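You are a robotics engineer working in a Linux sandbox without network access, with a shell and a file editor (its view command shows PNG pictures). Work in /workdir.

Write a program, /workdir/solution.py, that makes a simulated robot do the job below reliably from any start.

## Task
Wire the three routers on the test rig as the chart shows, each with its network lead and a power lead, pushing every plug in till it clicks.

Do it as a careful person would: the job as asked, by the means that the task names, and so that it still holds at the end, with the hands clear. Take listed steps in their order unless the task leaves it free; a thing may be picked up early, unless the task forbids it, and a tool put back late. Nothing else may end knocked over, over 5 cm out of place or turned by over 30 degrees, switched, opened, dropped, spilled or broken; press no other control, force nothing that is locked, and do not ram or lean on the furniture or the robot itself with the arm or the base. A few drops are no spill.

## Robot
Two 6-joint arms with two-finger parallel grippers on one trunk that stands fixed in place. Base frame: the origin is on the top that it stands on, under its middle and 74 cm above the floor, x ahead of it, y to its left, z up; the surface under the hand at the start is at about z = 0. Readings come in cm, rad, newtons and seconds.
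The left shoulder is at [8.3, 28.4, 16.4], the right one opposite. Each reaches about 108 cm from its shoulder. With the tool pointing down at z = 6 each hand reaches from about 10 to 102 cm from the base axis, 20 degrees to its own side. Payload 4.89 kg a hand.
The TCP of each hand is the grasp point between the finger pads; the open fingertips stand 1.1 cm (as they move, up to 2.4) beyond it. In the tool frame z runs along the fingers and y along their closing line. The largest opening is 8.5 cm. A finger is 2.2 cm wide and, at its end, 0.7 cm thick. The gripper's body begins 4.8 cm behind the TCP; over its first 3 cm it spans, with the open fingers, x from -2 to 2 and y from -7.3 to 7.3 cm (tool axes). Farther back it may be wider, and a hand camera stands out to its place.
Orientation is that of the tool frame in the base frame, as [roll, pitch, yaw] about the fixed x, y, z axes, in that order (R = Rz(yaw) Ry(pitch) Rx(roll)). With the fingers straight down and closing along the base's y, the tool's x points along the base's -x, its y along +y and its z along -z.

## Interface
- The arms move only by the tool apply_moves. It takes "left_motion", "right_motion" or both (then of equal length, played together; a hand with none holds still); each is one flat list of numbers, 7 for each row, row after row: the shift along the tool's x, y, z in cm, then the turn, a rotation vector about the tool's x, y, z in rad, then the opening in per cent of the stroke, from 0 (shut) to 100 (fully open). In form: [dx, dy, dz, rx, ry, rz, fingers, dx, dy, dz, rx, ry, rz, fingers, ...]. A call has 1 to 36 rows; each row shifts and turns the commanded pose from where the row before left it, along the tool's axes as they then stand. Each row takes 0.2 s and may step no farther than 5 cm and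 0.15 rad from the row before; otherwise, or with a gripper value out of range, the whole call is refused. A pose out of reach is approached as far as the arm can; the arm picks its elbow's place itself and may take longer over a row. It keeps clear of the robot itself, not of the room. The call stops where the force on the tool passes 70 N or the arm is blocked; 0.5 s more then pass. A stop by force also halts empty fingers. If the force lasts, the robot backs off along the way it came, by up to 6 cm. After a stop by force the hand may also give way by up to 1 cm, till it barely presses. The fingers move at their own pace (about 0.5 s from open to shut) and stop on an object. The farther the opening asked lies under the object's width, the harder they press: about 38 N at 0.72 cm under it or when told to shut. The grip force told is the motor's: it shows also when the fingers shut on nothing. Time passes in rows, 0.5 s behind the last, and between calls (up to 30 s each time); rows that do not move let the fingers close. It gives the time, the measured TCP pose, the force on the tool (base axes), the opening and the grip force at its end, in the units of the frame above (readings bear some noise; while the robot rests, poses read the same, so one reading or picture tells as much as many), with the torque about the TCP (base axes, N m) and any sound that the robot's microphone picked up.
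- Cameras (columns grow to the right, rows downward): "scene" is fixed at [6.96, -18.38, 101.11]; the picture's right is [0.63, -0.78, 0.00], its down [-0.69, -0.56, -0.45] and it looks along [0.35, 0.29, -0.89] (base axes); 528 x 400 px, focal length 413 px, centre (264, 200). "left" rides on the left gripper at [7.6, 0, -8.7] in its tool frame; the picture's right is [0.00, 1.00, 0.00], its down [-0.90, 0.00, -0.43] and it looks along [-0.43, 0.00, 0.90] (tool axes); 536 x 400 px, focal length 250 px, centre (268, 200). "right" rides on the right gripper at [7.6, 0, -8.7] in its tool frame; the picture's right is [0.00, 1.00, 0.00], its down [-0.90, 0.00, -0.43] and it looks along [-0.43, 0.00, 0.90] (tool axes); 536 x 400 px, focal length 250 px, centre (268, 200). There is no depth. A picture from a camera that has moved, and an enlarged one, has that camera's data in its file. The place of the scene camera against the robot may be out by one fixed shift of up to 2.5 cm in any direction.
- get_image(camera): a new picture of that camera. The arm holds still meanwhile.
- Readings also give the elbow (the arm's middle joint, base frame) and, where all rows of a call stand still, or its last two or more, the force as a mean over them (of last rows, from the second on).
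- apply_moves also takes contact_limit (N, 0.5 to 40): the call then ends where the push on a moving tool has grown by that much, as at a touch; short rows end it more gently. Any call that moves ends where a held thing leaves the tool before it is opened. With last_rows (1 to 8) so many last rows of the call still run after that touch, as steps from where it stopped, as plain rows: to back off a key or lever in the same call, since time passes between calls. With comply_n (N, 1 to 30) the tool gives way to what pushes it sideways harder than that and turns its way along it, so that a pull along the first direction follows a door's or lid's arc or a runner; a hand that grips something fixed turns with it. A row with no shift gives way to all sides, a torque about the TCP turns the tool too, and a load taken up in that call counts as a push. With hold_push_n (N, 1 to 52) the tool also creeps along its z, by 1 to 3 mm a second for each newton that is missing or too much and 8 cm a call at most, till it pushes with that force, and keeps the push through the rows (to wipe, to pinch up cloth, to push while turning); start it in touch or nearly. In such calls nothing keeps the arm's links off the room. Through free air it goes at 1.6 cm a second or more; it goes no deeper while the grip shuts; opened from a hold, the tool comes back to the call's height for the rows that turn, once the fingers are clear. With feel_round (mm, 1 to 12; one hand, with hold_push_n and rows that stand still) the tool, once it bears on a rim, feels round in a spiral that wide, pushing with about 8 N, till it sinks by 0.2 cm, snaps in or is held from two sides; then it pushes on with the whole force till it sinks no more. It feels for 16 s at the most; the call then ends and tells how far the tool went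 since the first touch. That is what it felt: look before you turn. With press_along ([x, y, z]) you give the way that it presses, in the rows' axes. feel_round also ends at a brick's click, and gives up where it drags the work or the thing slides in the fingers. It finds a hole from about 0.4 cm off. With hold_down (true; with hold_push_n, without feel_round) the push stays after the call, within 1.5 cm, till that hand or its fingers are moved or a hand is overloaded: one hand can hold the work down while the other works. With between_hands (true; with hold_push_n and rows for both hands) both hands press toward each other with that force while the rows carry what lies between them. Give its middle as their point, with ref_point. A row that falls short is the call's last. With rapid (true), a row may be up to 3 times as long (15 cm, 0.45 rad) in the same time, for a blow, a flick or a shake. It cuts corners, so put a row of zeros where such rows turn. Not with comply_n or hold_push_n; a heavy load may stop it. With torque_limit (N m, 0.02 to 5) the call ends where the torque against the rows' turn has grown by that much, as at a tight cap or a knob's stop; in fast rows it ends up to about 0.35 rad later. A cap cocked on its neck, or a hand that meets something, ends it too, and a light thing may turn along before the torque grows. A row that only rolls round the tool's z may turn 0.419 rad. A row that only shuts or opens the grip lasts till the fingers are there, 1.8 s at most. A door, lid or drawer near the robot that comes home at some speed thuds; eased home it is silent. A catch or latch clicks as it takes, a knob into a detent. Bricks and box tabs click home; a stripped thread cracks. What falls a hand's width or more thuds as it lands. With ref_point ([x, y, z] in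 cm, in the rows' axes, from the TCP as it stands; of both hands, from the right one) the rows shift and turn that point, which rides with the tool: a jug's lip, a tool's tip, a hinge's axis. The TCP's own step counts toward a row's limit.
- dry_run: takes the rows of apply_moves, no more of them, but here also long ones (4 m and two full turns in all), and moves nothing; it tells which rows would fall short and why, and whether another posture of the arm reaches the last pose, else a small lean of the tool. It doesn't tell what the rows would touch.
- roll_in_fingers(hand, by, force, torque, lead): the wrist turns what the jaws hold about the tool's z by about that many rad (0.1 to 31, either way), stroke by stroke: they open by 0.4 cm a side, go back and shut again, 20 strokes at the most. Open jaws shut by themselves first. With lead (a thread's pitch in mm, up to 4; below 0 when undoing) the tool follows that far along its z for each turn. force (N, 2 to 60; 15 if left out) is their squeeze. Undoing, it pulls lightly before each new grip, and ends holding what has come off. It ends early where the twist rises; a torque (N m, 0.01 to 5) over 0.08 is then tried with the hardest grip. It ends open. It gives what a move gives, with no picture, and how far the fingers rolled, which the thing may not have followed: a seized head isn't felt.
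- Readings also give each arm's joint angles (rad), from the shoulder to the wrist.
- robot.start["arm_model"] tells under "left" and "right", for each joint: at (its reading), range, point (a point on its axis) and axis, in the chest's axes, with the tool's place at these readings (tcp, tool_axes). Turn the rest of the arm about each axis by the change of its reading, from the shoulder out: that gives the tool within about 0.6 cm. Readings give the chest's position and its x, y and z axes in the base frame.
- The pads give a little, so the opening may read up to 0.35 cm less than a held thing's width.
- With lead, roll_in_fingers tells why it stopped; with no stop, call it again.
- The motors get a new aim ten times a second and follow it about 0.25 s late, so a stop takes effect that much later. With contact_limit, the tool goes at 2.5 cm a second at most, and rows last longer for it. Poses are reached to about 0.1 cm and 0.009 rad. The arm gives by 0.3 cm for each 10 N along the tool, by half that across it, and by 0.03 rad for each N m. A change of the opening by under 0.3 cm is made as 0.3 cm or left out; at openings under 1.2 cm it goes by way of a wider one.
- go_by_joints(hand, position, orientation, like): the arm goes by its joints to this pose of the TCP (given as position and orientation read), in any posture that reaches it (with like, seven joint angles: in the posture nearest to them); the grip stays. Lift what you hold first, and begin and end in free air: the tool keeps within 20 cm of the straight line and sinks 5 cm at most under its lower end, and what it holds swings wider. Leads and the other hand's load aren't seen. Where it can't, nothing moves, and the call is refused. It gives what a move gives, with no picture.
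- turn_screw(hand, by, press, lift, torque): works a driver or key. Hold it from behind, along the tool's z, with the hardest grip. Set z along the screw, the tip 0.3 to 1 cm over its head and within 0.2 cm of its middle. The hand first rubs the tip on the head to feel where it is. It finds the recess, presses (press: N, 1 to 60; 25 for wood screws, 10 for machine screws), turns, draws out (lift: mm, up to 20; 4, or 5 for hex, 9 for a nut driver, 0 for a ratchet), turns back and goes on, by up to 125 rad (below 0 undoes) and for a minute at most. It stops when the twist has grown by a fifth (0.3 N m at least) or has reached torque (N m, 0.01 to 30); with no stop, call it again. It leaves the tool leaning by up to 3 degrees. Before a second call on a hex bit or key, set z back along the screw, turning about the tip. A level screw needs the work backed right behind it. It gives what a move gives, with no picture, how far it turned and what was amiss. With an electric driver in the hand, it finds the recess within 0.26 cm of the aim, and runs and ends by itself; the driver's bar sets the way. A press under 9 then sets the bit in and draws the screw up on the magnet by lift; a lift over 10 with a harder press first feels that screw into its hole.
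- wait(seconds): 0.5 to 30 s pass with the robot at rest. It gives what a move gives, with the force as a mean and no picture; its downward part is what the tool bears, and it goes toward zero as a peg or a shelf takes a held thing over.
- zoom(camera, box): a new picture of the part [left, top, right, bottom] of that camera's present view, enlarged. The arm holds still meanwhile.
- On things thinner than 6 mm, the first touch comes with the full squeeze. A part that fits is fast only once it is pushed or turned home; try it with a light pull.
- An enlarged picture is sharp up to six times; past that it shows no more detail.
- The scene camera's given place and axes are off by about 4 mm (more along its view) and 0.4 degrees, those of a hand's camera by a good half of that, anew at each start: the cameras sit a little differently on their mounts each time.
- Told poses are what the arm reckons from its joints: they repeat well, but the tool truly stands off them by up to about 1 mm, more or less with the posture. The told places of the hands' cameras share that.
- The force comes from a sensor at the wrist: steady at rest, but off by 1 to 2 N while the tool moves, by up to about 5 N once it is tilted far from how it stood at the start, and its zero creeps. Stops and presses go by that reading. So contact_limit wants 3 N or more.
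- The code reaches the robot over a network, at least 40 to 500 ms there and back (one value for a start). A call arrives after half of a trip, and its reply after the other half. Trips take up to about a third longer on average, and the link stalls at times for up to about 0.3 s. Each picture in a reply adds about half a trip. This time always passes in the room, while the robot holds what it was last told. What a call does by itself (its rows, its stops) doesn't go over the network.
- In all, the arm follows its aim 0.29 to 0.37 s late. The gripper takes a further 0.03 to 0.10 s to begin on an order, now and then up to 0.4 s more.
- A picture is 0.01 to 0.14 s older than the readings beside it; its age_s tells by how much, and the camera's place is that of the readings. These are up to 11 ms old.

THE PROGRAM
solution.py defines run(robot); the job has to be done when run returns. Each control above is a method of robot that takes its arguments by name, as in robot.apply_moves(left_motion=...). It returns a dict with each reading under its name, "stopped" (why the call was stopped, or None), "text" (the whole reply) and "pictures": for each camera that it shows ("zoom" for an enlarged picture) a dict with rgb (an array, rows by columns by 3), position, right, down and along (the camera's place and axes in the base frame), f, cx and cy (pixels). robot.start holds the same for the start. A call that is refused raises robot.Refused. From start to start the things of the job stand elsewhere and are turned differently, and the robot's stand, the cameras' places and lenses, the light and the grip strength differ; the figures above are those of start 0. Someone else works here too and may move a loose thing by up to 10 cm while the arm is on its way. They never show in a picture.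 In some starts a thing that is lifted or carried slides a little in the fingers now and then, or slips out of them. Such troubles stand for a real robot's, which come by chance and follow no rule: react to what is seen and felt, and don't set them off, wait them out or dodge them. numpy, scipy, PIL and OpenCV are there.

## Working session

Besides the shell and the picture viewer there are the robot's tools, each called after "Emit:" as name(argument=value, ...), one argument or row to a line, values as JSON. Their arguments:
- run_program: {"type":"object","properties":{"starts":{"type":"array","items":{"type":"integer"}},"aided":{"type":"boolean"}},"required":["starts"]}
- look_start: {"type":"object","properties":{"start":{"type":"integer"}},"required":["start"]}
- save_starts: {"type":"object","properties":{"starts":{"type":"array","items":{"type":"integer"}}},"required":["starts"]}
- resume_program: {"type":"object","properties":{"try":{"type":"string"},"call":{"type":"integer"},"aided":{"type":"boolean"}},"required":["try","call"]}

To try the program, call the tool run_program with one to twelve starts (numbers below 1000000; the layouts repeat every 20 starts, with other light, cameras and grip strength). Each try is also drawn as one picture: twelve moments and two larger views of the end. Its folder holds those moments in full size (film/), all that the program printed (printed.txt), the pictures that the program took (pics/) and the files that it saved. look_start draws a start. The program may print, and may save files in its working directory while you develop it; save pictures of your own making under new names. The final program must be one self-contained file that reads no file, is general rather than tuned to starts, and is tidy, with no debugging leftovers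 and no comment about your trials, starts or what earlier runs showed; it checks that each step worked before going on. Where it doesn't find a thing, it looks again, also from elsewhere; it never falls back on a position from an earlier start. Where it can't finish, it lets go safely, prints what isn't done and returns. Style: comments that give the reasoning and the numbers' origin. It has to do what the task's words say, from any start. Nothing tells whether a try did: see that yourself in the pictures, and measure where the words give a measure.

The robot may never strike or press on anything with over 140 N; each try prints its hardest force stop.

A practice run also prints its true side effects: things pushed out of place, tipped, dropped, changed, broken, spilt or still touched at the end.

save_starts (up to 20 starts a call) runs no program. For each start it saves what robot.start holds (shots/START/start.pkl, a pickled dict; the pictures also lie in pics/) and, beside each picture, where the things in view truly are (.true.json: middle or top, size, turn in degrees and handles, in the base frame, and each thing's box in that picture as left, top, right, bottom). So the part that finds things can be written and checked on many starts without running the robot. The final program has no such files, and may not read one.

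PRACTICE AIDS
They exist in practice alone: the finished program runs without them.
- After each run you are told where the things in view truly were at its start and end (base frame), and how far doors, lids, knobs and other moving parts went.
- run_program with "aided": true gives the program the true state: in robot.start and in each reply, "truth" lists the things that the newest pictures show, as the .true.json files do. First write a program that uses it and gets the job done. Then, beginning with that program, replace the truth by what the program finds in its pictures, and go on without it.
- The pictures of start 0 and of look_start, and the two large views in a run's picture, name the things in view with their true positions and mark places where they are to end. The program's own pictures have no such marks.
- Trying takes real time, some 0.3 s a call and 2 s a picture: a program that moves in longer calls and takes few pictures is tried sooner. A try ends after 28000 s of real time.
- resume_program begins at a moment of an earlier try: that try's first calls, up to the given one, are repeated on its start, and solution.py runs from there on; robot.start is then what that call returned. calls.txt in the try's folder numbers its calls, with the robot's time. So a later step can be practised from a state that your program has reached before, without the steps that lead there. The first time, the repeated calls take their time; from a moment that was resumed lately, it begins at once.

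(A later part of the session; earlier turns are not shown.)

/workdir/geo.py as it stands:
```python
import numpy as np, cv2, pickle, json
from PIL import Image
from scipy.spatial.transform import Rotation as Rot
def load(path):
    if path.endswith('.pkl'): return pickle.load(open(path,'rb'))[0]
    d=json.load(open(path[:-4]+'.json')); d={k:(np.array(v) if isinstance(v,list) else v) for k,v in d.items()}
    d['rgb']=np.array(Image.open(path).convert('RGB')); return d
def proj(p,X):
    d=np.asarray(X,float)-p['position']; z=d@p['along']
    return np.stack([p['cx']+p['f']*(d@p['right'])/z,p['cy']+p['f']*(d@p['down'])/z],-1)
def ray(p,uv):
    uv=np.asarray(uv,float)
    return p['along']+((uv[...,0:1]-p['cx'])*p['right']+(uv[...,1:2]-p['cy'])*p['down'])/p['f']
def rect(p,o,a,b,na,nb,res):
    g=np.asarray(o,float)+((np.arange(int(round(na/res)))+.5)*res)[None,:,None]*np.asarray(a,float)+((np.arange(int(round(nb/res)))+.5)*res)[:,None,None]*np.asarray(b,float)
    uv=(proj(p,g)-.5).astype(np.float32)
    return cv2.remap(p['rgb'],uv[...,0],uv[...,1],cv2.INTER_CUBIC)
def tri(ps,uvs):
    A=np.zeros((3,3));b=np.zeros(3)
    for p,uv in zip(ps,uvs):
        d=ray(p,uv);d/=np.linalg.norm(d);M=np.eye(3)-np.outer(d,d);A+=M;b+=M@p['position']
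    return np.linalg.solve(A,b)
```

```bash
cd /workdir && sed -n 1,420p src/d_job.py
```

```text
# ---------------------------------------------------------------- the job
# Leads nearest the boxes go first, so that no plug has to come out from under a finished loop.
ORDER = ["switch 1", "switch 2", "switch 3", "white WAN", "black WAN", "cream WAN",
         "white 12V", "supply A", "supply B", "cream 12V", "supply C", "black 12V"]
PATIENCE, MOST_TRIES = 6, 6       # an end waits for the others after so many tries
CHECK_GAP = 4.3         # between tip and box, where the held plug shows against the board
TRAVEL_HEIGHT = 16.0    # of the TCP with empty fingers; the boxes are 8.2 high
CARRY_HEIGHT = 9.0      # of a held plug: above the plugs that are in, and their cords
GRIP_BEHIND = 0.45      # behind the body's middle, so the fingers stay off the box at the end
GRIP_DEPTH = 0.75       # only the fingers' thin ends fit between the plugs in the switch
TOUCH, SNAG = 4.0, 9.0  # the moving force sensor is off by 2 N; the rig slides at about 21 N


class Unfinished(Exception):
    """The job cannot go on."""


@dataclass(eq=False)
class End:
    """One end of a lead, named by the socket it is meant for."""
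    socket: str
    colour: str
    cord: float
    other: "End" = None
    seen: Pose = None       # where its plug lay when last seen
    found: bool = False     # did it show in the latest survey?
    stirred: bool = False   # has its lead been handled since then?
    plugged: bool = False
    tries: int = 0
    balks: int = 0          # times running that its plug was not found or could not be taken


def grip_on(plug, lean):
    """The hand's pose that holds this plug."""
    tips = plug * Pose(np.array([-GRIP_BEHIND, 0.0, PLUG_HEIGHT / 2 - GRIP_DEPTH]), 0.0, lean)
    return Pose(tips.world(FINGER_TIP * UP), plug.yaw, tips.pitch)


def raised(pose, height):
    return pose.shifted(max(0.0, height - pose.at[2]) * UP)


class Job:
    def __init__(self, robot):
        self.robot = robot
        self.left, self.right = self.hands = Hand(robot, "left"), Hand(robot, "right")
        self.rig = self.plan = None
        self.poor_pinches = []
        self.ends = {}
        for colour, cord, *sockets in CHART:
            first, second = (End(socket, colour, cord) for socket in sockets)
            first.other, second.other = second, first
            self.ends.update({first.socket: first, second.socket: second})

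    # ------------------------------------------------------------ getting ready
    def park(self, hand):
        """High and out on its own side, where the other arm has the whole rig to itself."""
        place = Pose(np.array([36.0, hand.sign * 45.0, 37.0]))
        if np.linalg.norm(hand.pose.at - place.at) > 2.0:
            hand.move(raised(hand.pose, TRAVEL_HEIGHT), place)

    def other(self, hand):
        return self.right if hand is self.left else self.left

    def take(self, hand):
        """Clear the way for this hand."""
        self.park(self.other(hand))
        return hand

    def find_rig(self):
        views = []
        for hand, x, y in ((self.left, 31, 8), (self.right, 31, -14), (self.left, 38, 28),
                           (self.right, 38, -32), (self.left, 22, 0), (self.right, 45, -5)):
            self.take(hand).move(Pose(np.array([x, y, 26.0]), 0.0, 0.45))
            views.append(hand.look())
            self.rig, routers = rough_rig(views)
            if routers == 3 or (routers == 2 and len(views) >= 4):
                return
        raise Unfinished("the rig was not found")

    def calibrate(self, hand):
        """Find how the camera really sits on the hand, from the sockets seen from six sides."""
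        self.take(hand)
        for along in (4.0 + 4.0 * hand.sign, 14.0, -4.0):
            views = []
            for yaw, lean, back, above in ((0, 0.65, 10, 9), (0.75, 0.3, 8, 8), (0, 0, 3, 8),
                                           (-0.75, 0.3, 8, 8), (0, 0.35, 9, 9), (0, 0, 9, 7.5)):
                at = np.array([0, along, SOCKET_HEIGHT + above]) - back * heading(yaw)
                hand.move(self.rig * Pose(at, yaw, lean))
                views.append(hand.look())
            rig = self.rig
            for names, reach in ((NETWORK_SOCKETS, 1.2), (NETWORK_SOCKETS, 0.6), (SOCKETS, 0.3)):
                rig, mount, agreeing = fit_rig(views, rig, names, reach, hand.mount)
            log(hand.side, agreeing, rig.at, np.degrees(rig.yaw), mount[:3], mount[3:] * 1000)
            if agreeing >= 28:
                self.rig, hand.mount = rig, mount
                return
        raise Unfinished("the sockets could not be made out")

    # ------------------------------------------------------------ keeping track of the plugs
    def survey(self, variant):
        """Map the board, each hand looking down on its half; variants look from elsewhere."""
        back, aside, height = ((8, 19, 28), (12, 27, 30), (5, 15, 24))[variant % 3]
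        views = []
        for hand in self.hands:
            hand.opening = STROKE
            hand.move(raised(hand.pose, TRAVEL_HEIGHT),
                      self.rig * Pose(np.array([-back, hand.sign * aside, height]), 0.0, -0.25))
            views.append(hand.look())
        fixtures = [seated_pose(self.rig, end.socket).world(corners((-1.6, 1.6), 1.0, 0.9))
                    for end in self.ends.values() if end.plugged]
        fixtures += [hand.base + np.vstack([ring(z, 10.5, 10.5) for z in (0, 15)])[:, ::-1]
                     for hand in self.hands]
        self.plan = Plan(views, self.rig, fixtures)
        for colour in COLOURS:
            self.identify([end for end in self.ends.values()
                           if end.colour == colour and not end.plugged])

    def joined(self, colour, cord, plugs):
        """Which of these plugs does a cord lead to which?"""
        links = np.zeros((len(plugs), len(plugs)), bool)
        for i, plug in enumerate(plugs):
            path, _ = self.plan.trace(colour, plug, cord + 1.5)
            for j, other in enumerate(plugs):
                last = other.local(path[-8:])
                arrives = np.hypot(last[:, 0] + RELIEF_END + 1, last[:, 1]).min() < 0.8
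                if i != j and arrives and last[-1, 0] > last[0, 0] + 3:
                    links[i, j] = links[j, i] = True
        return links

    def identify(self, ends):
        """Share the plugs that show among the loose ends of one colour, in the likeliest way."""
        if not ends:
            return
        found = self.plan.plugs(ends[0].colour)[:len(ends) + 1]
        plugs = [pose for _, pose in found]
        slots = max(len(found) + 1, len(ends))      # those past the plugs stand for "not seen"
        cost = np.full((len(ends), slots), 3.0)
        for (k, end), (j, (score, plug)) in itertools.product(enumerate(ends), enumerate(found)):
            cost[k, j] = 4 * (1.2 - score)
            if end.seen is None:    # like leads are named in the order in which they lie
                cost[k, j] += 0.002 * k * self.rig.local(plug.at)[0]
            else:
                moved = (np.log1p(np.linalg.norm(plug.at - end.seen.at) / 1.5)
                         + 0.5 * abs(wrapped(plug.yaw - end.seen.yaw)))
                cost[k, j] += (0.3 if end.stirred else 0.8) * moved
            if end.other.plugged and (np.linalg.norm(plug.at - socket_at(self.rig, end.other.socket))
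                                      > end.cord + 7):
                cost[k, j] += 10
        choices = np.array(list(itertools.permutations(range(slots), len(ends))))
        totals = cost[np.arange(len(ends)), choices].sum(axis=1)
        if len(ends) > 2 or (len(ends) == 2 and ends[0].other is not ends[1]):
            links = np.zeros((slots, slots))
            links[:len(plugs), :len(plugs)] = self.joined(ends[0].colour, ends[0].cord, plugs)
            for a, b in itertools.combinations(range(len(ends)), 2):
                totals += (-3 if ends[a].other is ends[b] else 3) * links[choices[:, a], choices[:, b]]
        for end, j in zip(ends, choices[totals.argmin()]):
            end.found = j < len(plugs)
            if end.found:
                end.seen, end.stirred = plugs[j], False
        for end in ends:    # the plug farther left goes to the socket farther left
            other = end.other
            if end.found and other in ends and other.found and (
                    (SOCKETS[end.socket] - SOCKETS[other.socket])
                    * (self.rig.local(end.seen.at) - self.rig.local(other.seen.at))[1] < 0):
                end.seen, other.seen = other.seen, end.seen

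    # ------------------------------------------------------------ choosing places and grips
    def before_socket(self, end, held, gap):
        """The hand's pose that sets the held plug's tip this far before its socket."""
        at = np.array([-gap - kind_of(end.colour).tip, SOCKETS[end.socket], SOCKET_HEIGHT])
        return self.rig * Pose(at) * held.inverse()

    @staticmethod
    def way(start, goal):
        """Up, over and down; forward first, as an arm cannot pass close by its own base."""
        height = CARRY_HEIGHT + FINGER_TIP
        start, over = raised(start, height), raised(goal, height)
        at = np.array([max(start.at[0], over.at[0]), 0.7 * start.at[1] + 0.3 * over.at[1], height])
        middle = Pose(at, (start.yaw + over.yaw) / 2, (start.pitch + over.pitch) / 2)
        return [start, middle, over, goal]

    def shortfall(self, hand, points):
        """By how much a hand lacks easy reach: it needs 24 cm from its base, 31 from the other."""
        own, other = (np.linalg.norm((points - h.base)[..., :2], axis=-1)
                      for h in (hand, self.other(hand)))
        return np.maximum(np.maximum(25.5 - own, 32.0 - other), 0)

    def spot_costs(self, end, points, yaws, crowding):
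        """How poor these places are for this end's plug to lie and be picked up from."""
        ahead = np.stack([np.cos(yaws), np.sin(yaws), 0 * yaws], axis=-1)
        covered = np.mean([self.plan.read(crowding, (points + x * ahead)[None])[0]
                           for x in (-1.5, 0, 1.5)], axis=0)
        socket = socket_at(self.rig, end.socket)
        out_of_reach = np.min([self.shortfall(hand, points) + 0.5 * self.shortfall(hand, socket)
                               for hand in self.hands], axis=0)
        x, y, _ = self.rig.local(points).T
        off_board = np.max([x + 6.0, -x - BOARD_DEPTH + 1.5, np.abs(y) - BOARD_HALF_LENGTH + 2,
                            0 * x], axis=0)
        return 12 * covered + 0.5 * out_of_reach + 0.5 * off_board

    def within_cord(self, end, points, length):
        """Which points a piece of cord this long reaches from the other end, if that is in."""
        anchor = seated_pose(self.rig, end.other.socket).world([-RELIEF_END, 0, 0])
        return (np.linalg.norm(points - anchor, axis=-1) < length - 2.0) | (not end.other.plugged)

    def choose(self, end):
        """A hand, the plug's pose with the yaw to take it at, a lean, and if it gets to the socket.

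        Leaning takes the wrist away from the arm's base; a plug that points at the robot can be
        approached by turning the wrist either way.
        """
        yaw = end.seen.yaw
        yaws = [yaw] + [yaw - 2 * np.pi * np.sign(yaw)] * int(abs(yaw) > 2.0)
        leftward = end.seen.at[1] + socket_at(self.rig, end.socket)[1] > 0
        part_way = None
        for hand in self.hands if leftward else self.hands[::-1]:
            if self.shortfall(hand, end.seen.at) > 8:
                continue
            self.take(hand)
            for lean, yaw in itertools.product((0.0, 0.1, 0.2), yaws):
                plug = Pose(end.seen.at, yaw, end.seen.pitch)
                grip = grip_on(plug, lean)
                held = grip.inverse() * plug
                approach = [raised(grip, TRAVEL_HEIGHT), grip.shifted(0.7 * unit(hand.base - grip.at))]
                if hand.reaches(*approach, *self.way(grip, self.before_socket(end, held, CHECK_GAP)),
                                self.before_socket(end, held, -2.0)):
                    return hand, plug, lean, True
                if part_way is None and hand.reaches(*approach):
                    part_way = hand, plug, lean, False
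        return part_way

    # ------------------------------------------------------------ moving a plug
    def pick(self, hand, end, plug, lean):
        """Look closely, then grip. Returns the plug's pose in the hand, or None."""
        kind = kind_of(end.colour)
        hover = grip_on(plug, lean).shifted(7.0 * UP)
        side = plug.axes[:, 1] * np.sign(plug.axes[:, 1] @ (plug.at - hand.base))
        hand.opening = kind.width + 1.1
        silhouettes = []
        for pose in (raised(hover.shifted(9.0 * side), TRAVEL_HEIGHT), hover):
            hand.move(raised(hand.pose, pose.at[2]), pose)
            silhouettes.insert(0, Silhouette(hand.look(plug.at, 2.5), self.rig, end.colour, plug))
        closer, score = lying_pose(silhouettes, plug)
        _, reversed_score = lying_pose(silhouettes, Pose(plug.at, plug.yaw + np.pi))
        shares = [s.share(closer) for s in silhouettes]
        log("close", end.socket, hand.side, lean, plug.at, plug.yaw, "->", closer.at, closer.yaw,
            closer.pitch, "score", score, reversed_score, shares)
        end.balks += 1
        if reversed_score > score + 0.3 or min(shares) < 0.6:
            return None
        end.seen = closer
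        end.stirred = end.other.stirred = True
        grip = grip_on(closer, lean)
        hand.move(grip.shifted(2.5 * UP))
        if hand.move(grip.shifted(0.5 * UP), shift=0.5, contact_limit=TOUCH):
            hand.move(grip, shift=0.25, contact_limit=TOUCH)
        log("down", hand.pose.at - grip.at, hand.force, hand.stopped)
        if hand.pose.at[2] < grip.at[2] + 0.25:
            hand.open_to(0.0)
            log("grip", hand.width, hand.force)
            if self.holds(hand, end):
                end.balks = 0
                held = hand.pose.inverse() * closer
                return Pose(held.at * [1, 0, 1], 0.0, held.pitch)
        end.balks += 1      # something is in the fingers' way; another look will not help
        self.let_go(hand, max(hand.width, kind.width) + 0.6)
        return None

    def let_go(self, hand, opening):
        hand.open_to(opening)
        hand.move(raised(hand.pose, TRAVEL_HEIGHT - 4))

    @staticmethod
    def holds(hand, end):
        return abs(hand.width - kind_of(end.colour).width) < 0.17

    def lay_down(self, hand, end, held):
        """Set the held plug on a free part of the board; it is let go only once it is down."""
        points = grid(self.rig.world([-22.0, -35.0, LYING_HEIGHT]), *self.rig.axes.T[:2],
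                      (16, 71), 1.0).reshape(-1, 3)
        yaws = np.full(len(points), self.rig.yaw)
        costs = (self.spot_costs(end, points, yaws, self.plan.crowding())
                 + 0.03 * np.linalg.norm(points - socket_at(self.rig, end.socket), axis=1)
                 + self.shortfall(hand, points) + 100 * ~self.within_cord(end, points, end.cord))
        for _ in range(6):
            spot = points[costs.argmin()]
            goal = Pose(spot, self.rig.yaw) * held.inverse()
            if hand.reaches(*self.way(hand.pose, goal)):
                log("lay down at", self.rig.local(spot), costs.min())
                hand.move(*self.way(hand.pose, goal.shifted(0.8 * UP)), contact_limit=SNAG)
                break
            costs[np.linalg.norm(points - spot, axis=1) < 5] += 10
        self.set_down(hand, end, held)

    def set_down(self, hand, end, held):
        """Lower the plug where it is, till it touches, and let go."""
        if self.holds(hand, end):
            drop = (hand.pose * held).at[2] - LYING_HEIGHT + 0.2
            hand.move(hand.pose.shifted(-drop * UP), shift=0.3, contact_limit=TOUCH)
        end.seen = hand.pose * held
        self.let_go(hand, kind_of(end.colour).width + 1.0)

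    # ------------------------------------------------------------ towing a plug by its cord
    def cord_of(self, end):
        """Points along the cord, from this end on, and how plainly each shows."""
        if end.found:
            return self.plan.trace(end.colour, end.seen, end.cord - 3.0)
        other = end.other
        if other.plugged:
            start = self.plan.apparent(seated_pose(self.rig, other.socket))
        elif other.found:
            start = other.seen
        else:
            return np.zeros((0, 3)), np.zeros(0)
        path, shown = self.plan.trace(end.colour, start, end.cord - 1.0)
        return path[::-1], shown[::-1]

    def tows(self, end):
        """Ways to tow a plug to a better place, the best first: hand, pinch and where to pull to."""
        path, shown = self.cord_of(end)
        if len(path) == 0:
            return []
        crowding = self.plan.crowding(spared=path[:1] + np.vstack(
            [np.outer([6, 3], path[0] - path[1]), path - path[0]]))
        plug = path[0] + RELIEF_END * unit(path[0] - path[2])
        turns, pulls = (a.ravel() for a in np.meshgrid(np.arange(-1.2, 1.3, 0.3), np.arange(5, 22, 2)))
        finger_room = np.array([(x, y * s, 0) for x in (-1.2, 0, 1.2) for y in (0.8, 1.3, 1.8)
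                                for s in (-1, 1)])
        ways = []
        for i in range(3, len(path) - 10, 2):
            along = path[i - 2] - path[i + 2]
            pinch = Pose(path[i], np.arctan2(along[1], along[0]))
            if shown[i - 2:i + 3].mean() < 0.4 or self.rig.local(pinch.at)[0] > -5.0:
                continue
            yaws = pinch.yaw + turns
            goals = pinch.at - pulls[:, None] * np.column_stack([np.cos(yaws), np.sin(yaws), 0 * yaws])
            # The plug trails after the fingers as on a string.
            trail = unit(plug - goals)
            spots = goals + np.linalg.norm(plug - pinch.at) * trail
            costs = (self.spot_costs(end, spots, np.arctan2(trail[:, 1], trail[:, 0]), crowding)
                     + 0.03 * pulls + 0.4 * np.abs(turns) + 0.02 * i
                     + 6 * self.plan.clutter(pinch.world(finger_room)[None]).mean()
                     + 2 * (shown[:i] < 0.15).mean() * end.found
                     + 3 * sum(np.linalg.norm(pinch.at - at) < 2.5 for at in self.poor_pinches)
                     + 100 * (self.rig.local(goals)[:, 0] > -6.0)
                     + 100 * ~self.within_cord(end, goals, end.cord - 0.7 * i))
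            for hand in self.hands:
                total = costs + self.shortfall(hand, pinch.at) + self.shortfall(hand, goals)
                k = total.argmin()
                ways.append((total[k], hand, pinch, Pose(goals[k], yaws[k])))
        return [way[1:] for way in sorted(ways, key=lambda way: way[0]) if way[0] < 50]

    def tow(self, end):
        """Draw a plug out by its cord: it lies too near an arm's base, or under another cord."""
        for hand, pinch, goal in self.tows(end)[:8]:
            half_turns = np.pi * np.round(pinch.yaw / np.pi)    # a cord is the same either way round
            down = Pose(np.r_[pinch.at[:2], BOARD_TOP + FINGER_TIP], pinch.yaw - half_turns)
            there = Pose(np.r_[goal.at[:2], down.at[2]], goal.yaw - half_turns)
            lifted = [pose.shifted(1.6 * UP) for pose in (down, there)]    # over lying plugs
            if self.take(hand).reaches(raised(down, TRAVEL_HEIGHT), down, *lifted):
                break
        else:
            log("no tow")
            return
        log("tow", end.socket, hand.side, self.rig.local(down.at), down.yaw, "->", self.rig.local(there.at), there.yaw)
        hand.opening = 1.9
        hand.move(raised(hand.pose, TRAVEL_HEIGHT), raised(down, TRAVEL_HEIGHT), down.shifted(4.0 * UP))
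        if hand.move(down.shifted(0.7 * UP), shift=0.5, contact_limit=TOUCH):
            hand.move(down.shifted(0.05 * UP), shift=0.15, contact_limit=TOUCH)
        log("  down", hand.pose.at - down.at, hand.force)
        hand.open_to(0.0)
        log("  pinch", hand.width, hand.force)
        if 0.1 < hand.width < 0.6:
            end.stirred = end.other.stirred = True
            start = hand.pose
            hand.move(*lifted, there.shifted(0.6 * UP), contact_limit=6.0)
            log("  towed", hand.pose.at - there.at, hand.width, hand.force, hand.stopped)
            if end.seen is not None:
                end.seen = end.seen.shifted(0.8 * (hand.pose.at - start.at) * [1, 1, 0])
            end.balks = 0
        else:
            self.poor_pinches.append(pinch.at)
        self.let_go(hand, hand.width + 1.3)

    # ------------------------------------------------------------ plugging in
    def measure_held(self, hand, end, held, tip_ahead):
        near = hand.pose * held
        silhouette = Silhouette(hand.look(near.at, 3.0), self.rig, end.colour, near, dimmest=0.8)
        seen = held_pose(silhouette, held, tip_ahead)
        log("held", held.at, held.pitch, "->", seen.at - held.at, seen.pitch - held.pitch,
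            silhouette.share(hand.pose * seen), tip_ahead)
        return seen

    def can_go_home(self, end, held):
        """Held like this, would the plug be home before the fingers meet the box?"""
        seated = Pose(np.array([-BODY_HALF_LENGTH, 0.0, 0.0])) * held.inverse()
        edge = seated.world([[FINGER_HALF_WIDTH, 0, z - FINGER_TIP] for z in (0.0, 3.6)])
        return edge[:, 0].max() < -0.05 and seated.pitch < 0.5

    def find_socket(self, hand, name):
        """Correct the rig's place by this socket, seen just beyond the held plug."""
        view = hand.look(socket_at(self.rig, name), 3.5)
        for reach in (0.4, 0.8):
            pixel = socket_pixel(view, self.rig, name, reach)
            if pixel is not None:
                ray = view.axes @ np.r_[(pixel - view.centre) / view.f, 1.0]
                socket = view.at + ray * (SOCKET_HEIGHT - view.at[2]) / ray[2]
                log("socket", socket - socket_at(self.rig, name))
                self.rig = self.rig.shifted(socket - socket_at(self.rig, name))
                return True
        log("socket not seen")
        return False

    def depth(self, hand, end, held):
        """How far the held plug's tip is beyond the front of the box."""
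        return self.rig.local((hand.pose * held).world([kind_of(end.colour).tip, 0, 0]))[0]
```

```bash
cd /workdir && sed -n 421,900p src/d_job.py
```

```text
    def nudge(self, hand, forward):
        return hand.play(hand.rows([hand.pose.shifted(forward * self.rig.axes[:, 0])]))

    def push_home(self, hand, end, held):
        """Raise the push in small steps till the plug clicks, which takes 15 to 17 N."""
        start = self.depth(hand, end, held)
        for _ in range(16):
            push = -hand.force @ self.rig.axes[:, 0]
            if hand.snapped or push > 22 or self.depth(hand, end, held) > start + 1.3:
                break
            self.nudge(hand, 0.25 if push < 8 else 0.1)
            log("  push", self.depth(hand, end, held), hand.force, hand.snapped)
        return hand.snapped

    def insert(self, hand, end, gripped):
        """Carry the held plug to its socket and plug it in; failing that, lay it down again."""
        kind, held, tip_ahead = kind_of(end.colour), gripped, None
        if not hand.move(*self.way(hand.pose, self.before_socket(end, held, CHECK_GAP)),
                         contact_limit=SNAG):
            log("carry ended", hand.stopped, hand.width, hand.force, hand.pose.at)
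            self.set_down(hand, end, held)
            return
        for attempt in range(3):
            if not self.holds(hand, end):
                break
            held = self.measure_held(hand, end, gripped, tip_ahead)
            if not self.can_go_home(end, held):
                log("badly held")
                break
            hand.move(self.before_socket(end, held, 2.0), contact_limit=TOUCH)
            self.find_socket(hand, end.socket)
            for gap in (1.1, 0.5):
                hand.move(self.before_socket(end, held, gap), contact_limit=TOUCH)
            hand.snapped = False
            hand.move(self.before_socket(end, held, BODY_HALF_LENGTH - kind.tip), shift=0.1,
                      contact_limit=11.0)
            touched = self.depth(hand, end, held)
            log("entry", touched, hand.force,
                self.rig.local((hand.pose * held).world([kind.tip, 0, 0])) - [0, SOCKETS[end.socket], SOCKET_HEIGHT], hand.width)
            if attempt == 2 and not hand.snapped:
                hand.play(hand.still(3), hold_push_n=18, feel_round=6, press_along=[-1, 0, 0])
                log("felt", self.depth(hand, end, held), hand.force, hand.snapped, hand.stopped)
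            if self.holds(hand, end) and self.push_home(hand, end, held):
                # Ease off first: the arm gives 0.03 cm for each newton, and would spring forward.
                self.nudge(hand, 0.03 * (hand.force @ self.rig.axes[:, 0]))
                log("  eased", self.depth(hand, end, held), hand.force)
                self.let_go(hand, kind.width + (0.4 if "switch" in end.socket else 0.7))
                end.plugged = True
                log("PLUGGED", end.socket)
                return
            # A tip that meets the box reads 0.15 cm deep, as the pads give.
            tip_ahead = gripped.local(held.world([kind.tip, 0, 0]))[0] - (touched - 0.15)
            hand.move(self.before_socket(end, held, 0.5), shift=0.3)
            hand.move(self.before_socket(end, held, CHECK_GAP), contact_limit=SNAG)
        if self.holds(hand, end):
            self.lay_down(hand, end, held)
        else:
            self.set_down(hand, end, held)

    # ------------------------------------------------------------ one step after another
    def advance(self, end):
        """Look the board over and do the next thing that brings this end nearer its socket."""
        self.survey(end.tries if end.balks else 0)
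        log("survey", end.socket, end.tries, end.balks, {e.socket: (*self.rig.local(e.seen.at)[:2].round(1).tolist(), round(np.degrees(e.seen.yaw))) if e.found else None for e in self.ends.values() if not e.plugged})
        end.tries += 1
        if not end.found and not end.balks:
            end.balks = 1
            return
        choice = self.choose(end) if end.found and end.balks < 2 else None
        if choice is None:
            self.tow(end)
            return
        hand, plug, lean, direct = choice
        held = self.pick(self.take(hand), end, plug, lean)
        if held is not None:
            (self.insert if direct else self.lay_down)(hand, end, held)

    def wire(self):
        while True:
            waiting = [end for end in map(self.ends.get, ORDER)
                       if not end.plugged and end.tries < MOST_TRIES]
            if not waiting:
                return
            self.advance(min(waiting, key=lambda end: end.tries // PATIENCE))


def log(*things):
    def short(t):
        if isinstance(t, (float, np.floating)):
            return f"{t:.2f}"
        if isinstance(t, np.ndarray) or (isinstance(t, list) and t and isinstance(t[0], float)):
            return "[" + " ".join(f"{v:.2f}" for v in t) + "]"
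        return str(t)
    print(*map(short, things))


def run(robot):
    job = Job(robot)
    for hand in job.hands:
        hand.move(raised(hand.pose, 37.0))
    job.park(job.left)
    job.find_rig()
    for hand in job.hands[::-1]:
        job.calibrate(hand)
    job.wire()
    job.survey(0)
    for hand in job.hands:
        job.park(hand)
    print("not done:", [name for name, end in job.ends.items() if not end.plugged])
```

```bash
cd /workdir && cat t5.py dev.py resume_head.py mont.py; cat runs/019_start1/printed.txt | cut -c1-420 | head -230
```

```text
# mosaic of each survey of a run: python t5.py RUN out first last cols
from dev import *
import re
run,out=sys.argv[1],sys.argv[2]; a,b=int(sys.argv[3]),int(sys.argv[4]); cols=int(sys.argv[5]) if len(sys.argv)>5 else 3
P=glob.glob(f'runs/{run}*')[0]+'/'
L=open(P+'printed.txt').read().splitlines()
num=lambda t:[float(x) for x in re.findall(r'-?\d+\.\d+',t)]
M={}
for l in L:
    if re.match(r'(left|right) \d+ \[',l):
        n=num(l); M[l.split()[0]]=np.array(n[4:10])*[1,1,1,.001,.001,.001]; rig=S.Pose(np.array(n[:3]),np.radians(n[3]))
fs=sorted([f for f in glob.glob(P+'pics/*.png') if 'zoom' not in f and 'scene' not in f],key=lambda f:int(f.split('/')[-1].split('_')[0]))
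vs=[(f,view(f,M[f.split('_')[-1][:-4]])) for f in fs]
vs=[(f,v) for f,v in vs if v.hand_pose.pitch<-0.15 or True]
sv=[(f,v) for f,v in vs if v.hand_pose.pitch<-0.2 and v.hand_pose.at[2]>20]
pairs=[sv[i:i+2] for i in range(0,len(sv)-1,2)]
names=[l.split('{')[0] for l in L if l.startswith('survey')]+['end']*5
def mosaic(pair,step=0.14):
    pts=S.grid(rig.world([2,46,1.9]),-rig.axes[:,0],-rig.axes[:,1],(int(34/step),int(88/step)),step)
    w=[v.shows(pts)*(40/np.linalg.norm(pts-v.at,axis=-1))**40+1e-30 for _,v in pair]
    im=sum(wi[...,None]*v.sample(pts)*150/np.median(v.sample(pts).max(-1)) for wi,(_,v) in zip(w,pair))/sum(w)[...,None]
    return np.clip(im*1.15,0,255).astype(np.uint8)
if __name__=='__main__':
    ims=[]
    for k in range(a,min(b,len(pairs))):
        im=mosaic(pairs[k]); cv2.putText(im,f'{k} {names[k]} '+pairs[k][0][0].split('/')[-1],(4,232),0,.45,(255,255,255),1); ims.append(im)
    save(out,tile(ims,cols)); print(len(pairs))
import sys, glob, json, numpy as np, cv2, pickle
from PIL import Image
import geo
def load_src(parts=None):
    g={}
    src=''.join(open(f).read() for f in sorted(glob.glob('/workdir/src/[a-y]_*.py')))
    import types
    m=types.ModuleType('sol'); sys.modules['sol']=m
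    exec(compile(src,'solution','exec'),m.__dict__)
    return m
S=load_src()
def view(path,mount=None,opening=8.5):
    p=geo.load(path)
    # hand pose from the told camera
    C=np.column_stack([p['right'],p['down'],p['along']])
    Ct=np.column_stack([[0,1,0],[-.9028,0,-.43],[-.43,0,.9028]])
    T=C@Ct.T; at=p['position']-T@[7.55,0,-8.69]
    u,_,vt=np.linalg.svd(T); T=u@vt
    return S.View(p,S.Pose.of(at,T@S.DOWN),opening,np.zeros(6) if mount is None else np.array(mount))
def save(name,im):
    im=np.asarray(im)
    if im.dtype!=np.uint8: im=np.clip(im*(255 if im.max()<=1.5 else 1),0,255).astype(np.uint8)
    Image.fromarray(im).save('/workdir/view/'+name+'.png')
def tile(ims,cols):
    ims=[np.dstack([i]*3) if i.ndim==2 else i for i in ims]
    H=max(i.shape[0] for i in ims);W=max(i.shape[1] for i in ims)
    ims=[np.pad(i,((0,H-i.shape[0]+2),(0,W-i.shape[1]+2),(0,0))) for i in ims]
    while len(ims)%cols: ims.append(np.zeros_like(ims[0]))
    return np.vstack([np.hstack(ims[i:i+cols]) for i in range(0,len(ims),cols)])
np.set_printoptions(precision=2,suppress=True,linewidth=170)
def overlay(sil,pose,col=(255,0,255),base=None):
    im=np.clip(sil.view.rgb*1.3,0,255).astype(np.uint8).copy() if base is None else base
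    for part in (sil.kind.body,sil.kind.relief,sil.kind.nose):
        cv2.polylines(im,[S.outline(sil.view,pose.world(part))],True,col,1,cv2.LINE_AA,4)
    return im
def smap(sil):
    return np.dstack([np.clip(128+127*sil.plastic,0,255)]*3).astype(np.uint8).copy()
def crop(im,sil,pose,r=130):
    u,v=sil.view.project(pose.at).astype(int); im=np.pad(im,((r+200,r+200),(r+200,r+200),(0,0)))
    return im[v+200:v+200+2*r,u+200+r//3:u+200+2*r-r//3][::-1,::-1]


import pickle


def resumed(robot, start, rig, mounts):
    first = pickle.load(open(f"/workdir/shots/{start}/start.pkl", "rb"))
    now = robot.start
    robot.start = first
    job = Job(robot)
    for hand, mount in zip(job.hands, mounts):
        hand.note(now)
        hand.mount = np.array(mount) * [1, 1, 1, .001, .001, .001]
        hand.opening = STROKE if hand.width > 3 else 0.0
    job.rig = Pose(np.array([rig[0], rig[1], 0.0]), np.radians(rig[2]))
    old = Hand.note
    def note(self, reply):
        old(self, reply)
        self.reply = reply
        self.torque = np.array(reply[self.side + "_wrist_torque"])
    Hand.note = note
    return job
import sys, numpy as np, cv2
from PIL import Image
# usage: mont.py out cols [r] files...   (r: rotate by 180)
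out=sys.argv[1]; cols=int(sys.argv[2]); fs=sys.argv[3:]
rot=False; sc=1
while fs[0] in('r',) or fs[0].startswith('x'):
    if fs[0]=='r': rot=True
    else: sc=float(fs[0][1:])
    fs=fs[1:]
ims=[]
for f in fs:
    im=np.array(Image.open(f).convert('RGB'))
    if rot: im=im[::-1,::-1].copy()
    if sc!=1: im=cv2.resize(im,None,fx=sc,fy=sc,interpolation=cv2.INTER_CUBIC if sc>1 else cv2.INTER_AREA)
    cv2.putText(im,f.split('/')[-1][:-4],(4,14),0,0.45,(255,0,255),1)
    ims.append(im)
H=max(i.shape[0] for i in ims);W=max(i.shape[1] for i in ims)
ims=[np.pad(i,((0,H-i.shape[0]+2),(0,W-i.shape[1]+2),(0,0))) for i in ims]
while len(ims)%cols: ims.append(np.zeros_like(ims[0]))
Image.fromarray(np.vstack([np.hstack(ims[i:i+cols]) for i in range(0,len(ims),cols)])).save('view/'+out+'.png')
right 53 [39.79 -3.16 0.00] -1.11 [-0.00 0.09 -0.13] [-2.56 -2.04 0.24]
left 48 [39.80 -3.24 0.00] -1.07 [-0.20 0.02 -0.46] [3.02 1.32 -5.34]
survey switch 1 0 0 {'white WAN': (-6.5, 30.2, 90), 'switch 1': (-6.5, -3.8, -90), 'switch 2': (-9.6, 11.3, 85), 'black WAN': (-9.8, -25.6, -90), 'switch 3': (-12.9, 29.5, 90), 'cream WAN': (-12.9, -29.6, -90), 'white 12V': (-16.1, 31.1, 90), 'supply A': (-16.1, -21.1, -90), 'black 12V': (-19.4, 21.0, 90), 'supply B': (-19.4, -31.1, -95), 'supply C': (-22.4, 28.1, 90), 'cream 12V': (-22.2, -24.1, -90)}
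close switch 1 left 0.00 [33.24 -6.97 2.00] -1.57 -> [33.11 -7.26 1.95] -1.60 -0.03 score 14.02 8.26 [np.float32(0.99534553), np.float32(0.976812)]
down [0.03 0.04 -0.05] [-0.50 0.60 0.00] None
grip 1.52 [-0.40 0.40 -0.20]
held [0.50 -0.00 -2.19] 0.01 -> [-0.01 -0.08 -0.01] 0.04 0.98 None
socket [0.01 -0.01 0.00]
entry 0.87 [-0.40 0.50 -0.30] [0.87 -0.03 -0.02] 1.48
  push 0.86 [-7.90 -0.70 4.30] False
  push 0.95 [-14.40 0.60 6.20] False
  push 1.24 [-8.60 -0.50 3.50] True
  eased 1.25 [2.70 1.30 -0.90]
PLUGGED switch 1
survey switch 2 0 0 {'white WAN': (-5.7, 32.9, 35), 'switch 2': (-9.7, 11.4, 85), 'black WAN': (-9.8, -25.6, -90), 'switch 3': (-13.0, 29.9, 90), 'cream WAN': (-12.9, -29.6, -90), 'white 12V': (-16.1, 31.1, 90), 'supply A': (-16.1, -21.1, -90), 'black 12V': (-19.4, 21.0, 90), 'supply B': (-19.4, -31.1, -95), 'supply C': (-22.4, 28.2, 90), 'cream 12V': (-22.3, -23.9, -90)}
close switch 2 left 0.00 [30.37 8.38 2.00] 1.48 -> [30.29 8.53 1.96] 1.56 -0.01 score 15.46 8.42 [np.float32(0.9731329), np.float32(0.9642635)]
down [-0.00 -0.07 -0.05] [0.30 0.60 0.10] None
grip 1.48 [0.30 0.50 0.20]
held [0.52 -0.00 -2.19] 0.00 -> [0.01 -0.04 0.00] 0.02 0.98 None
socket [0.01 0.01 0.00]
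entry 0.77 [0.80 0.10 -0.10] [0.77 -0.04 -0.10] 1.48
  push 0.77 [-5.10 1.40 -0.40] False
  push 0.79 [-10.80 -0.30 1.20] False
  push 0.81 [-14.30 1.70 4.60] False
  push 0.87 [-17.20 1.70 5.30] False
  push 0.90 [-18.60 1.50 5.70] False
  push 1.11 [-15.20 0.30 4.30] False
  push 1.31 [-13.70 1.00 2.00] True
  eased 1.30 [0.90 0.00 -2.50]
PLUGGED switch 2
survey switch 3 0 0 {'white WAN': (-5.9, 32.7, 35), 'black WAN': (-11.4, -13.6, -75), 'switch 3': (-13.0, 29.9, 90), 'cream WAN': (-12.9, -29.6, -90), 'white 12V': (-16.1, 31.1, 90), 'supply A': (-16.1, -21.1, -90), 'black 12V': (-19.4, 21.0, 90), 'supply B': (-19.3, -31.0, -90), 'supply C': (-22.4, 28.1, 90), 'cream 12V': (-22.2, -24.1, -90)}
close switch 3 left 0.00 [27.42 26.90 2.00] 1.57 -> [27.50 26.64 2.08] 1.56 -0.04 score 15.14 10.15 [np.float32(0.9537964), np.float32(0.94781137)]
down [-0.05 -0.01 0.01] [0.50 0.40 0.70] None
grip 1.48 [0.30 0.80 0.00]
held [0.44 -0.00 -2.26] -0.01 -> [0.00 -0.11 0.00] 0.38 0.98 None
badly held
lay down at [-7.00 8.00 2.00] 0.28
survey switch 3 1 0 {'white WAN': (-2.3, 26.5, -5), 'black WAN': (-11.4, -13.0, -75), 'switch 3': (-6.8, 8.2, -10), 'cream WAN': (-12.8, -29.2, -90), 'white 12V': (-16.1, 31.1, 90), 'supply A': (-16.1, -21.1, -90), 'black 12V': (-19.4, 21.0, 90), 'supply B': (-19.4, -31.3, -90), 'supply C': (-22.4, 28.1, 90), 'cream 12V': (-22.2, -24.1, -90)}
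close switch 3 left 0.00 [33.17 5.04 2.00] -0.17 -> [33.13 5.02 2.04] -0.17 -0.09 score 13.52 7.74 [np.float32(0.9940197), np.float32(0.99746144)]
down [0.03 0.02 0.00] [0.10 0.70 -0.10] None
grip 1.48 [0.10 0.80 0.00]
held [0.41 -0.00 -2.27] -0.00 -> [0.02 -0.05 -0.02] 0.04 0.99 None
socket [-0.04 -0.00 0.00]
entry 0.92 [-0.10 0.70 0.00] [0.92 -0.02 -0.03] 1.48
  push 0.92 [-7.30 1.60 2.20] False
  push 0.93 [-12.60 0.60 3.20] False
  push 0.98 [-15.40 2.10 3.90] False
  push 1.28 [-8.20 1.50 1.10] True
  eased 1.32 [-0.40 0.30 -0.50]
PLUGGED switch 3
survey white WAN 0 0 {'white WAN': (-2.3, 26.6, -5), 'black WAN': (-11.4, -13.0, -80), 'cream WAN': (-12.5, -29.5, -80), 'white 12V': (-16.1, 31.1, 90), 'supply A': (-16.1, -21.1, -90), 'black 12V': (-19.4, 21.0, 90), 'supply B': (-19.4, -31.1, -95), 'supply C': (-22.4, 28.1, 90), 'cream 12V': (-22.2, -24.1, -90)}
close white WAN left 0.00 [37.98 23.40 2.00] -0.09 -> [37.83 23.26 2.05] -0.10 0.00 score 15.24 8.82 [np.float32(0.989135), np.float32(0.98812425)]
down [0.03 0.03 0.03] [0.40 0.60 0.00] None
grip 1.48 [0.60 0.60 0.20]
held [0.41 -0.00 -2.28] -0.00 -> [0.11 -0.04 -0.06] -0.00 0.98 None
socket [0.07 -0.01 0.00]
entry 0.87 [0.20 0.40 -0.30] [0.87 0.01 0.02] 1.48
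  push 0.86 [-6.40 1.90 2.40] False
  push 0.89 [-13.00 3.20 4.50] False
  push 0.94 [-15.10 2.40 4.70] False
  push 1.20 [-8.50 2.20 1.60] True
  eased 1.26 [-0.40 0.80 -0.20]
PLUGGED white WAN
survey black WAN 0 0 {'black WAN': (-11.4, -13.0, -75), 'cream WAN': (-12.6, -29.5, -80), 'white 12V': (-16.3, 31.1, 90), 'supply A': (-16.2, -21.1, -90), 'black 12V': (-19.4, 21.0, 90), 'supply B': (-19.5, -31.2, -95), 'supply C': (-22.4, 28.1, 90), 'cream 12V': (-22.4, -24.1, -90)}
close black WAN right 0.00 [28.17 -16.03 2.00] -1.31 -> [28.09 -16.23 1.99] -1.37 -0.03 score 14.44 8.65 [np.float32(0.97706676), np.float32(0.969401)]
down [-0.08 -0.00 -0.08] [0.30 0.20 0.50] None
grip 1.52 [0.10 0.50 0.70]
held [0.46 0.00 -2.16] 0.00 -> [0.05 -0.06 -0.06] 0.06 0.98 None
socket [-0.08 0.10 0.00]
entry 0.87 [-0.20 0.10 -0.50] [0.87 -0.05 0.00] 1.48
  push 0.86 [-6.90 0.30 1.60] False
  push 0.86 [-11.80 -0.80 0.40] False
  push 0.93 [-15.40 0.10 3.10] False
  push 0.96 [-18.10 -0.30 3.90] False
  push 1.26 [-9.20 0.30 2.10] True
  eased 1.31 [-2.70 0.10 -2.50]
PLUGGED black WAN
survey cream WAN 0 0 {'cream WAN': (-12.6, -29.5, -80), 'white 12V': (-16.1, 31.1, 90), 'supply A': (-16.1, -21.2, -90), 'black 12V': (-19.3, 21.0, 90), 'supply B': (-19.4, -31.1, -95), 'supply C': (-22.4, 27.9, 90), 'cream 12V': (-22.2, -24.2, -90)}
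close cream WAN right 0.20 [26.58 -32.41 2.00] -1.40 -> [26.57 -32.33 1.99] -1.41 0.01 score 13.96 8.23 [np.float32(0.9900118), np.float32(0.9916124)]
down [0.04 0.09 0.01] [0.40 0.60 1.40] None
grip 1.48 [0.30 0.90 1.00]
lay down at [-7.00 -24.00 2.00] 0.29
survey cream WAN 1 0 {'cream WAN': (-6.7, -24.7, -10), 'white 12V': (-16.1, 30.9, 90), 'supply A': (-16.3, -19.9, 100), 'black 12V': (-19.3, 21.0, 90), 'supply B': (-19.3, -31.1, -90), 'supply C': (-22.4, 27.9, 90), 'cream 12V': (-22.2, -24.2, -90)}
close cream WAN right 0.00 [32.67 -27.73 2.00] -0.17 -> [32.56 -27.66 2.18] -0.20 -0.12 score 13.45 7.96 [np.float32(0.99396515), np.float32(0.9961581)]
down [-0.01 0.07 0.09] [-0.60 0.10 0.10] None
grip 1.48 [-0.50 0.30 0.30]
held [0.49 -0.00 -2.33] 0.01 -> [-0.05 -0.02 0.03] 0.04 0.99 None
socket [-0.03 -0.00 0.00]
entry 0.14 [-0.70 0.10 2.50] [0.14 0.04 0.10] 1.48
  push 0.27 [-4.20 0.40 4.70] False
  push 0.54 [-3.00 -0.10 4.60] False
  push 0.69 [-7.90 0.30 5.40] False
  push 0.76 [-12.10 -1.20 6.60] False
  push 0.81 [-13.90 -1.60 6.90] False
  push 0.86 [-17.20 -2.30 7.80] False
  push 1.12 [-9.00 -1.60 5.90] True
  eased 1.13 [-0.90 0.00 3.60]
PLUGGED cream WAN
survey white 12V 0 0 {'white 12V': (-16.1, 31.0, 90), 'supply A': (-12.6, -20.5, -70), 'black 12V': (-19.3, 21.0, 90), 'supply B': (-19.4, -31.2, -95), 'supply C': (-22.4, 27.9, 90), 'cream 12V': (-22.2, -24.2, -90)}
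close white 12V left 0.10 [24.23 28.09 2.00] 1.57 -> [24.30 28.21 1.98] 1.54 0.01 score 12.75 9.30 [np.float32(0.93260443), np.float32(0.9207838)]
down [-0.02 -0.01 -0.03] [0.90 0.40 0.10] None
grip 1.20 [0.70 0.40 0.20]
held [0.47 -0.00 -2.26] -0.10 -> [0.04 -0.05 -0.01] 0.00 0.97 None
socket [0.12 -0.07 0.00]
entry 0.50 [0.10 0.90 0.40] [0.50 -0.01 0.01] 1.20
  push 0.49 [-7.00 2.10 2.30] False
  push 0.52 [-11.70 0.70 3.00] False
  push 0.60 [-14.90 2.20 4.30] False
  push 0.89 [-7.10 1.40 1.00] True
  eased 0.91 [-0.30 1.10 -0.60]
PLUGGED white 12V
survey supply A 0 0 {'supply A': (-12.6, -19.4, -75), 'black 12V': (-19.4, 21.0, 90), 'supply B': (-19.4, -31.2, -90), 'supply C': (-22.4, 28.1, 90), 'cream 12V': (-22.4, -24.1, -90)}
close supply A right 0.00 [26.87 -22.43 2.00] -1.31 -> [26.80 -22.34 1.94] -1.32 0.03 score 11.57 8.23 [np.float32(0.9070343), np.float32(0.89387)]
down [-0.00 0.04 0.06] [0.80 0.40 3.10] None
grip 1.20 [-0.80 0.80 5.80]
held [0.50 -0.00 -2.34] 0.00 -> [-0.02 0.02 -0.01] 0.00 0.96 None
socket [-0.10 0.06 0.00]
entry 0.54 [-0.60 0.60 0.70] [0.54 0.03 -0.03] 1.20
  push 0.54 [-7.00 1.30 2.20] False
  push 0.59 [-13.50 -0.90 3.40] False
  push 0.66 [-16.40 0.90 3.70] False
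  push 0.92 [-9.30 1.10 0.20] True
  eased 0.99 [-1.50 0.40 -0.40]
PLUGGED supply A
survey supply B 0 0 {'black 12V': (-19.3, 21.0, 90), 'supply B': (-19.2, -31.1, -90), 'supply C': (-22.3, 28.1, 90), 'cream 12V': (-22.3, -24.1, -90)}
tow supply B right [-19.51 -14.10 3.80] 1.44 -> [-18.05 -1.18 3.80] 1.44
  down [-0.02 0.00 0.11] [-0.10 0.40 0.70]
  pinch 0.24 [0.00 0.60 0.90]
  towed [-0.02 0.01 0.59] 0.24 [0.10 0.00 0.50] None
survey supply B 1 0 {'black 12V': (-16.6, 30.4, 50), 'supply B': (-19.2, -18.5, -100), 'supply C': (-22.4, 27.8, 80), 'cream 12V': (-22.2, -24.1, -90)}
close supply B right 0.00 [20.18 -21.35 2.00] -1.75 -> [20.22 -21.13 2.04] -1.75 -0.01 score 11.99 8.73 [np.float32(0.91005456), np.float32(0.8841407)]
down [-0.06 0.06 -0.02] [0.20 0.20 0.40] None
grip 1.20 [0.50 0.40 0.40]
held [0.50 0.00 -2.23] -0.00 -> [0.07 0.00 -0.07] 0.04 0.96 None
socket [-0.01 0.01 0.00]
entry 0.51 [-0.50 0.80 0.00] [0.51 0.01 -0.03] 1.20
  push 0.50 [-7.80 1.40 2.20] False
  push 0.54 [-13.00 -0.80 3.40] False
  push 0.61 [-15.70 1.10 4.60] False
  push 0.93 [-8.80 1.40 2.20] True
  eased 0.96 [-1.10 0.90 -0.30]
PLUGGED supply B
survey cream 12V 0 0 {'black 12V': (-16.9, 28.4, 85), 'supply C': (-22.4, 27.9, 80), 'cream 12V': (-22.2, -24.1, -90)}
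tow cream 12V right [-22.49 -14.05 3.80] -1.53 -> [-22.99 -5.07 3.80] -1.53
  down [0.05 -0.05 0.04] [0.10 -0.20 1.90]
  pinch 0.28 [-0.20 1.10 1.20]
  towed [0.01 -0.03 0.60] 0.24 [-0.20 0.40 0.70] None
survey cream 12V 1 0 {'black 12V': (-16.9, 28.4, 85), 'supply C': (-21.8, 29.8, 35), 'cream 12V': (-22.4, -15.2, -90)}
close cream 12V right 0.00 [17.08 -17.99 2.00] -1.57 -> [17.08 -17.93 1.99] -1.57 0.01 score 12.59 8.89 [np.float32(0.8998662), np.float32(0.88434315)]
down [0.05 0.03 -0.01] [-0.30 1.00 0.50] None
grip 1.20 [-0.40 0.50 0.50]
held [0.47 -0.00 -2.23] -0.00 -> [0.00 0.00 0.00] 0.00 0.96 None
socket [-0.02 0.01 -0.00]
entry 0.46 [-1.10 0.10 -0.10] [0.46 -0.04 0.02] 1.20
  push 0.44 [-8.40 1.00 2.40] False
  push 0.45 [-11.50 0.40 3.20] False
  push 0.50 [-13.70 -0.50 4.00] False
  push 0.52 [-14.40 -0.30 4.10] False
  push 0.89 [-8.00 2.10 1.60] True
  eased 0.89 [-0.80 0.80 0.30]
PLUGGED cream 12V
survey supply C 0 0 {'black 12V': (-16.7, 28.4, 85), 'supply C': (-19.8, 9.4, 95)}
close supply C right 0.00 [20.08 6.57 2.00] 1.66 -> [20.11 6.74 2.02] 1.63 0.03 score 12.60 8.87 [np.float32(0.8980686), np.float32(0.8672721)]
down [0.04 -0.02 -0.08] [-0.50 0.20 0.80] None
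grip 1.20 [-0.70 0.30 0.90]
held [0.47 0.00 -2.17] -0.00 -> [0.05 -0.02 -0.04] 0.00 0.96 None
socket [0.01 -0.01 0.00]
entry 0.34 [-2.30 0.20 0.50] [0.34 -0.03 -0.00] 1.20
  push 0.36 [-9.80 -2.70 3.30] False
  push 0.37 [-10.50 -3.00 3.00] False
  push 0.52 [-10.10 -3.10 2.90] False
  push 0.57 [-13.60 -4.50 3.60] False
  push 0.59 [-14.30 -3.80 3.90] False
  push 0.66 [-17.00 -2.40 4.70] False
  push 0.93 [-9.00 -1.70 2.50] True
  eased 1.00 [-0.80 -2.50 0.10]
PLUGGED supply C
survey black 12V 0 0 {'black 12V': (-16.7, 28.6, 85)}
close black 12V left 0.00 [23.59 25.71 2.00] 1.48 -> [23.46 25.69 2.01] 1.50 0.00 score 12.60 9.18 [np.float32(0.92403793), np.float32(0.91388357)]
down [0.01 -0.01 0.01] [0.90 0.80 0.20] None
grip 1.20 [0.70 0.70 0.20]
held [0.48 0.00 -2.24] 0.01 -> [0.03 -0.03 -0.06] 0.07 0.96 None
socket [0.03 -0.09 0.00]
entry 0.51 [0.20 0.60 0.40] [0.51 0.01 -0.03] 1.20
  push 0.51 [-5.90 1.70 2.30] False
  push 0.52 [-10.50 0.60 3.00] False
  push 0.54 [-12.70 2.60 3.40] False
  push 0.61 [-15.30 2.00 3.20] False
  push 0.97 [-7.70 0.80 1.60] True
  eased 0.99 [-3.00 -0.30 0.70]
PLUGGED black 12V
not done: []
```

View /workdir/start0/pics/000_scene.png

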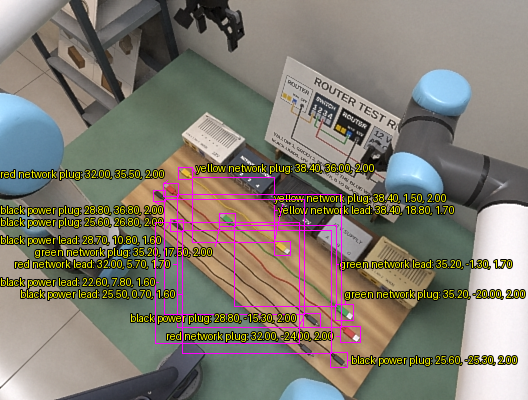

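```bash
cd /workdir && sed -i "s#P=glob.glob(f'runs/{run}\*')\[0\]+'/'#P=f'runs/{run}/'#" t5.py && python t5.py 019_start1 s1a 0 9 3 && python t5.py 019_start1 s1b 9 18 3; ls shots; ls shots/0 shots/0/pics
```

```text
17
17
0
1
10
11
12
13
14
15
16
17
18
19
2
3
4
5
6
7
8
9
shots/0:
pics
start.pkl

shots/0/pics:
000_left.json
000_left.png
000_left.true.json
000_right.json
000_right.png
000_right.true.json
000_scene.json
000_scene.png
000_scene.true.json
```

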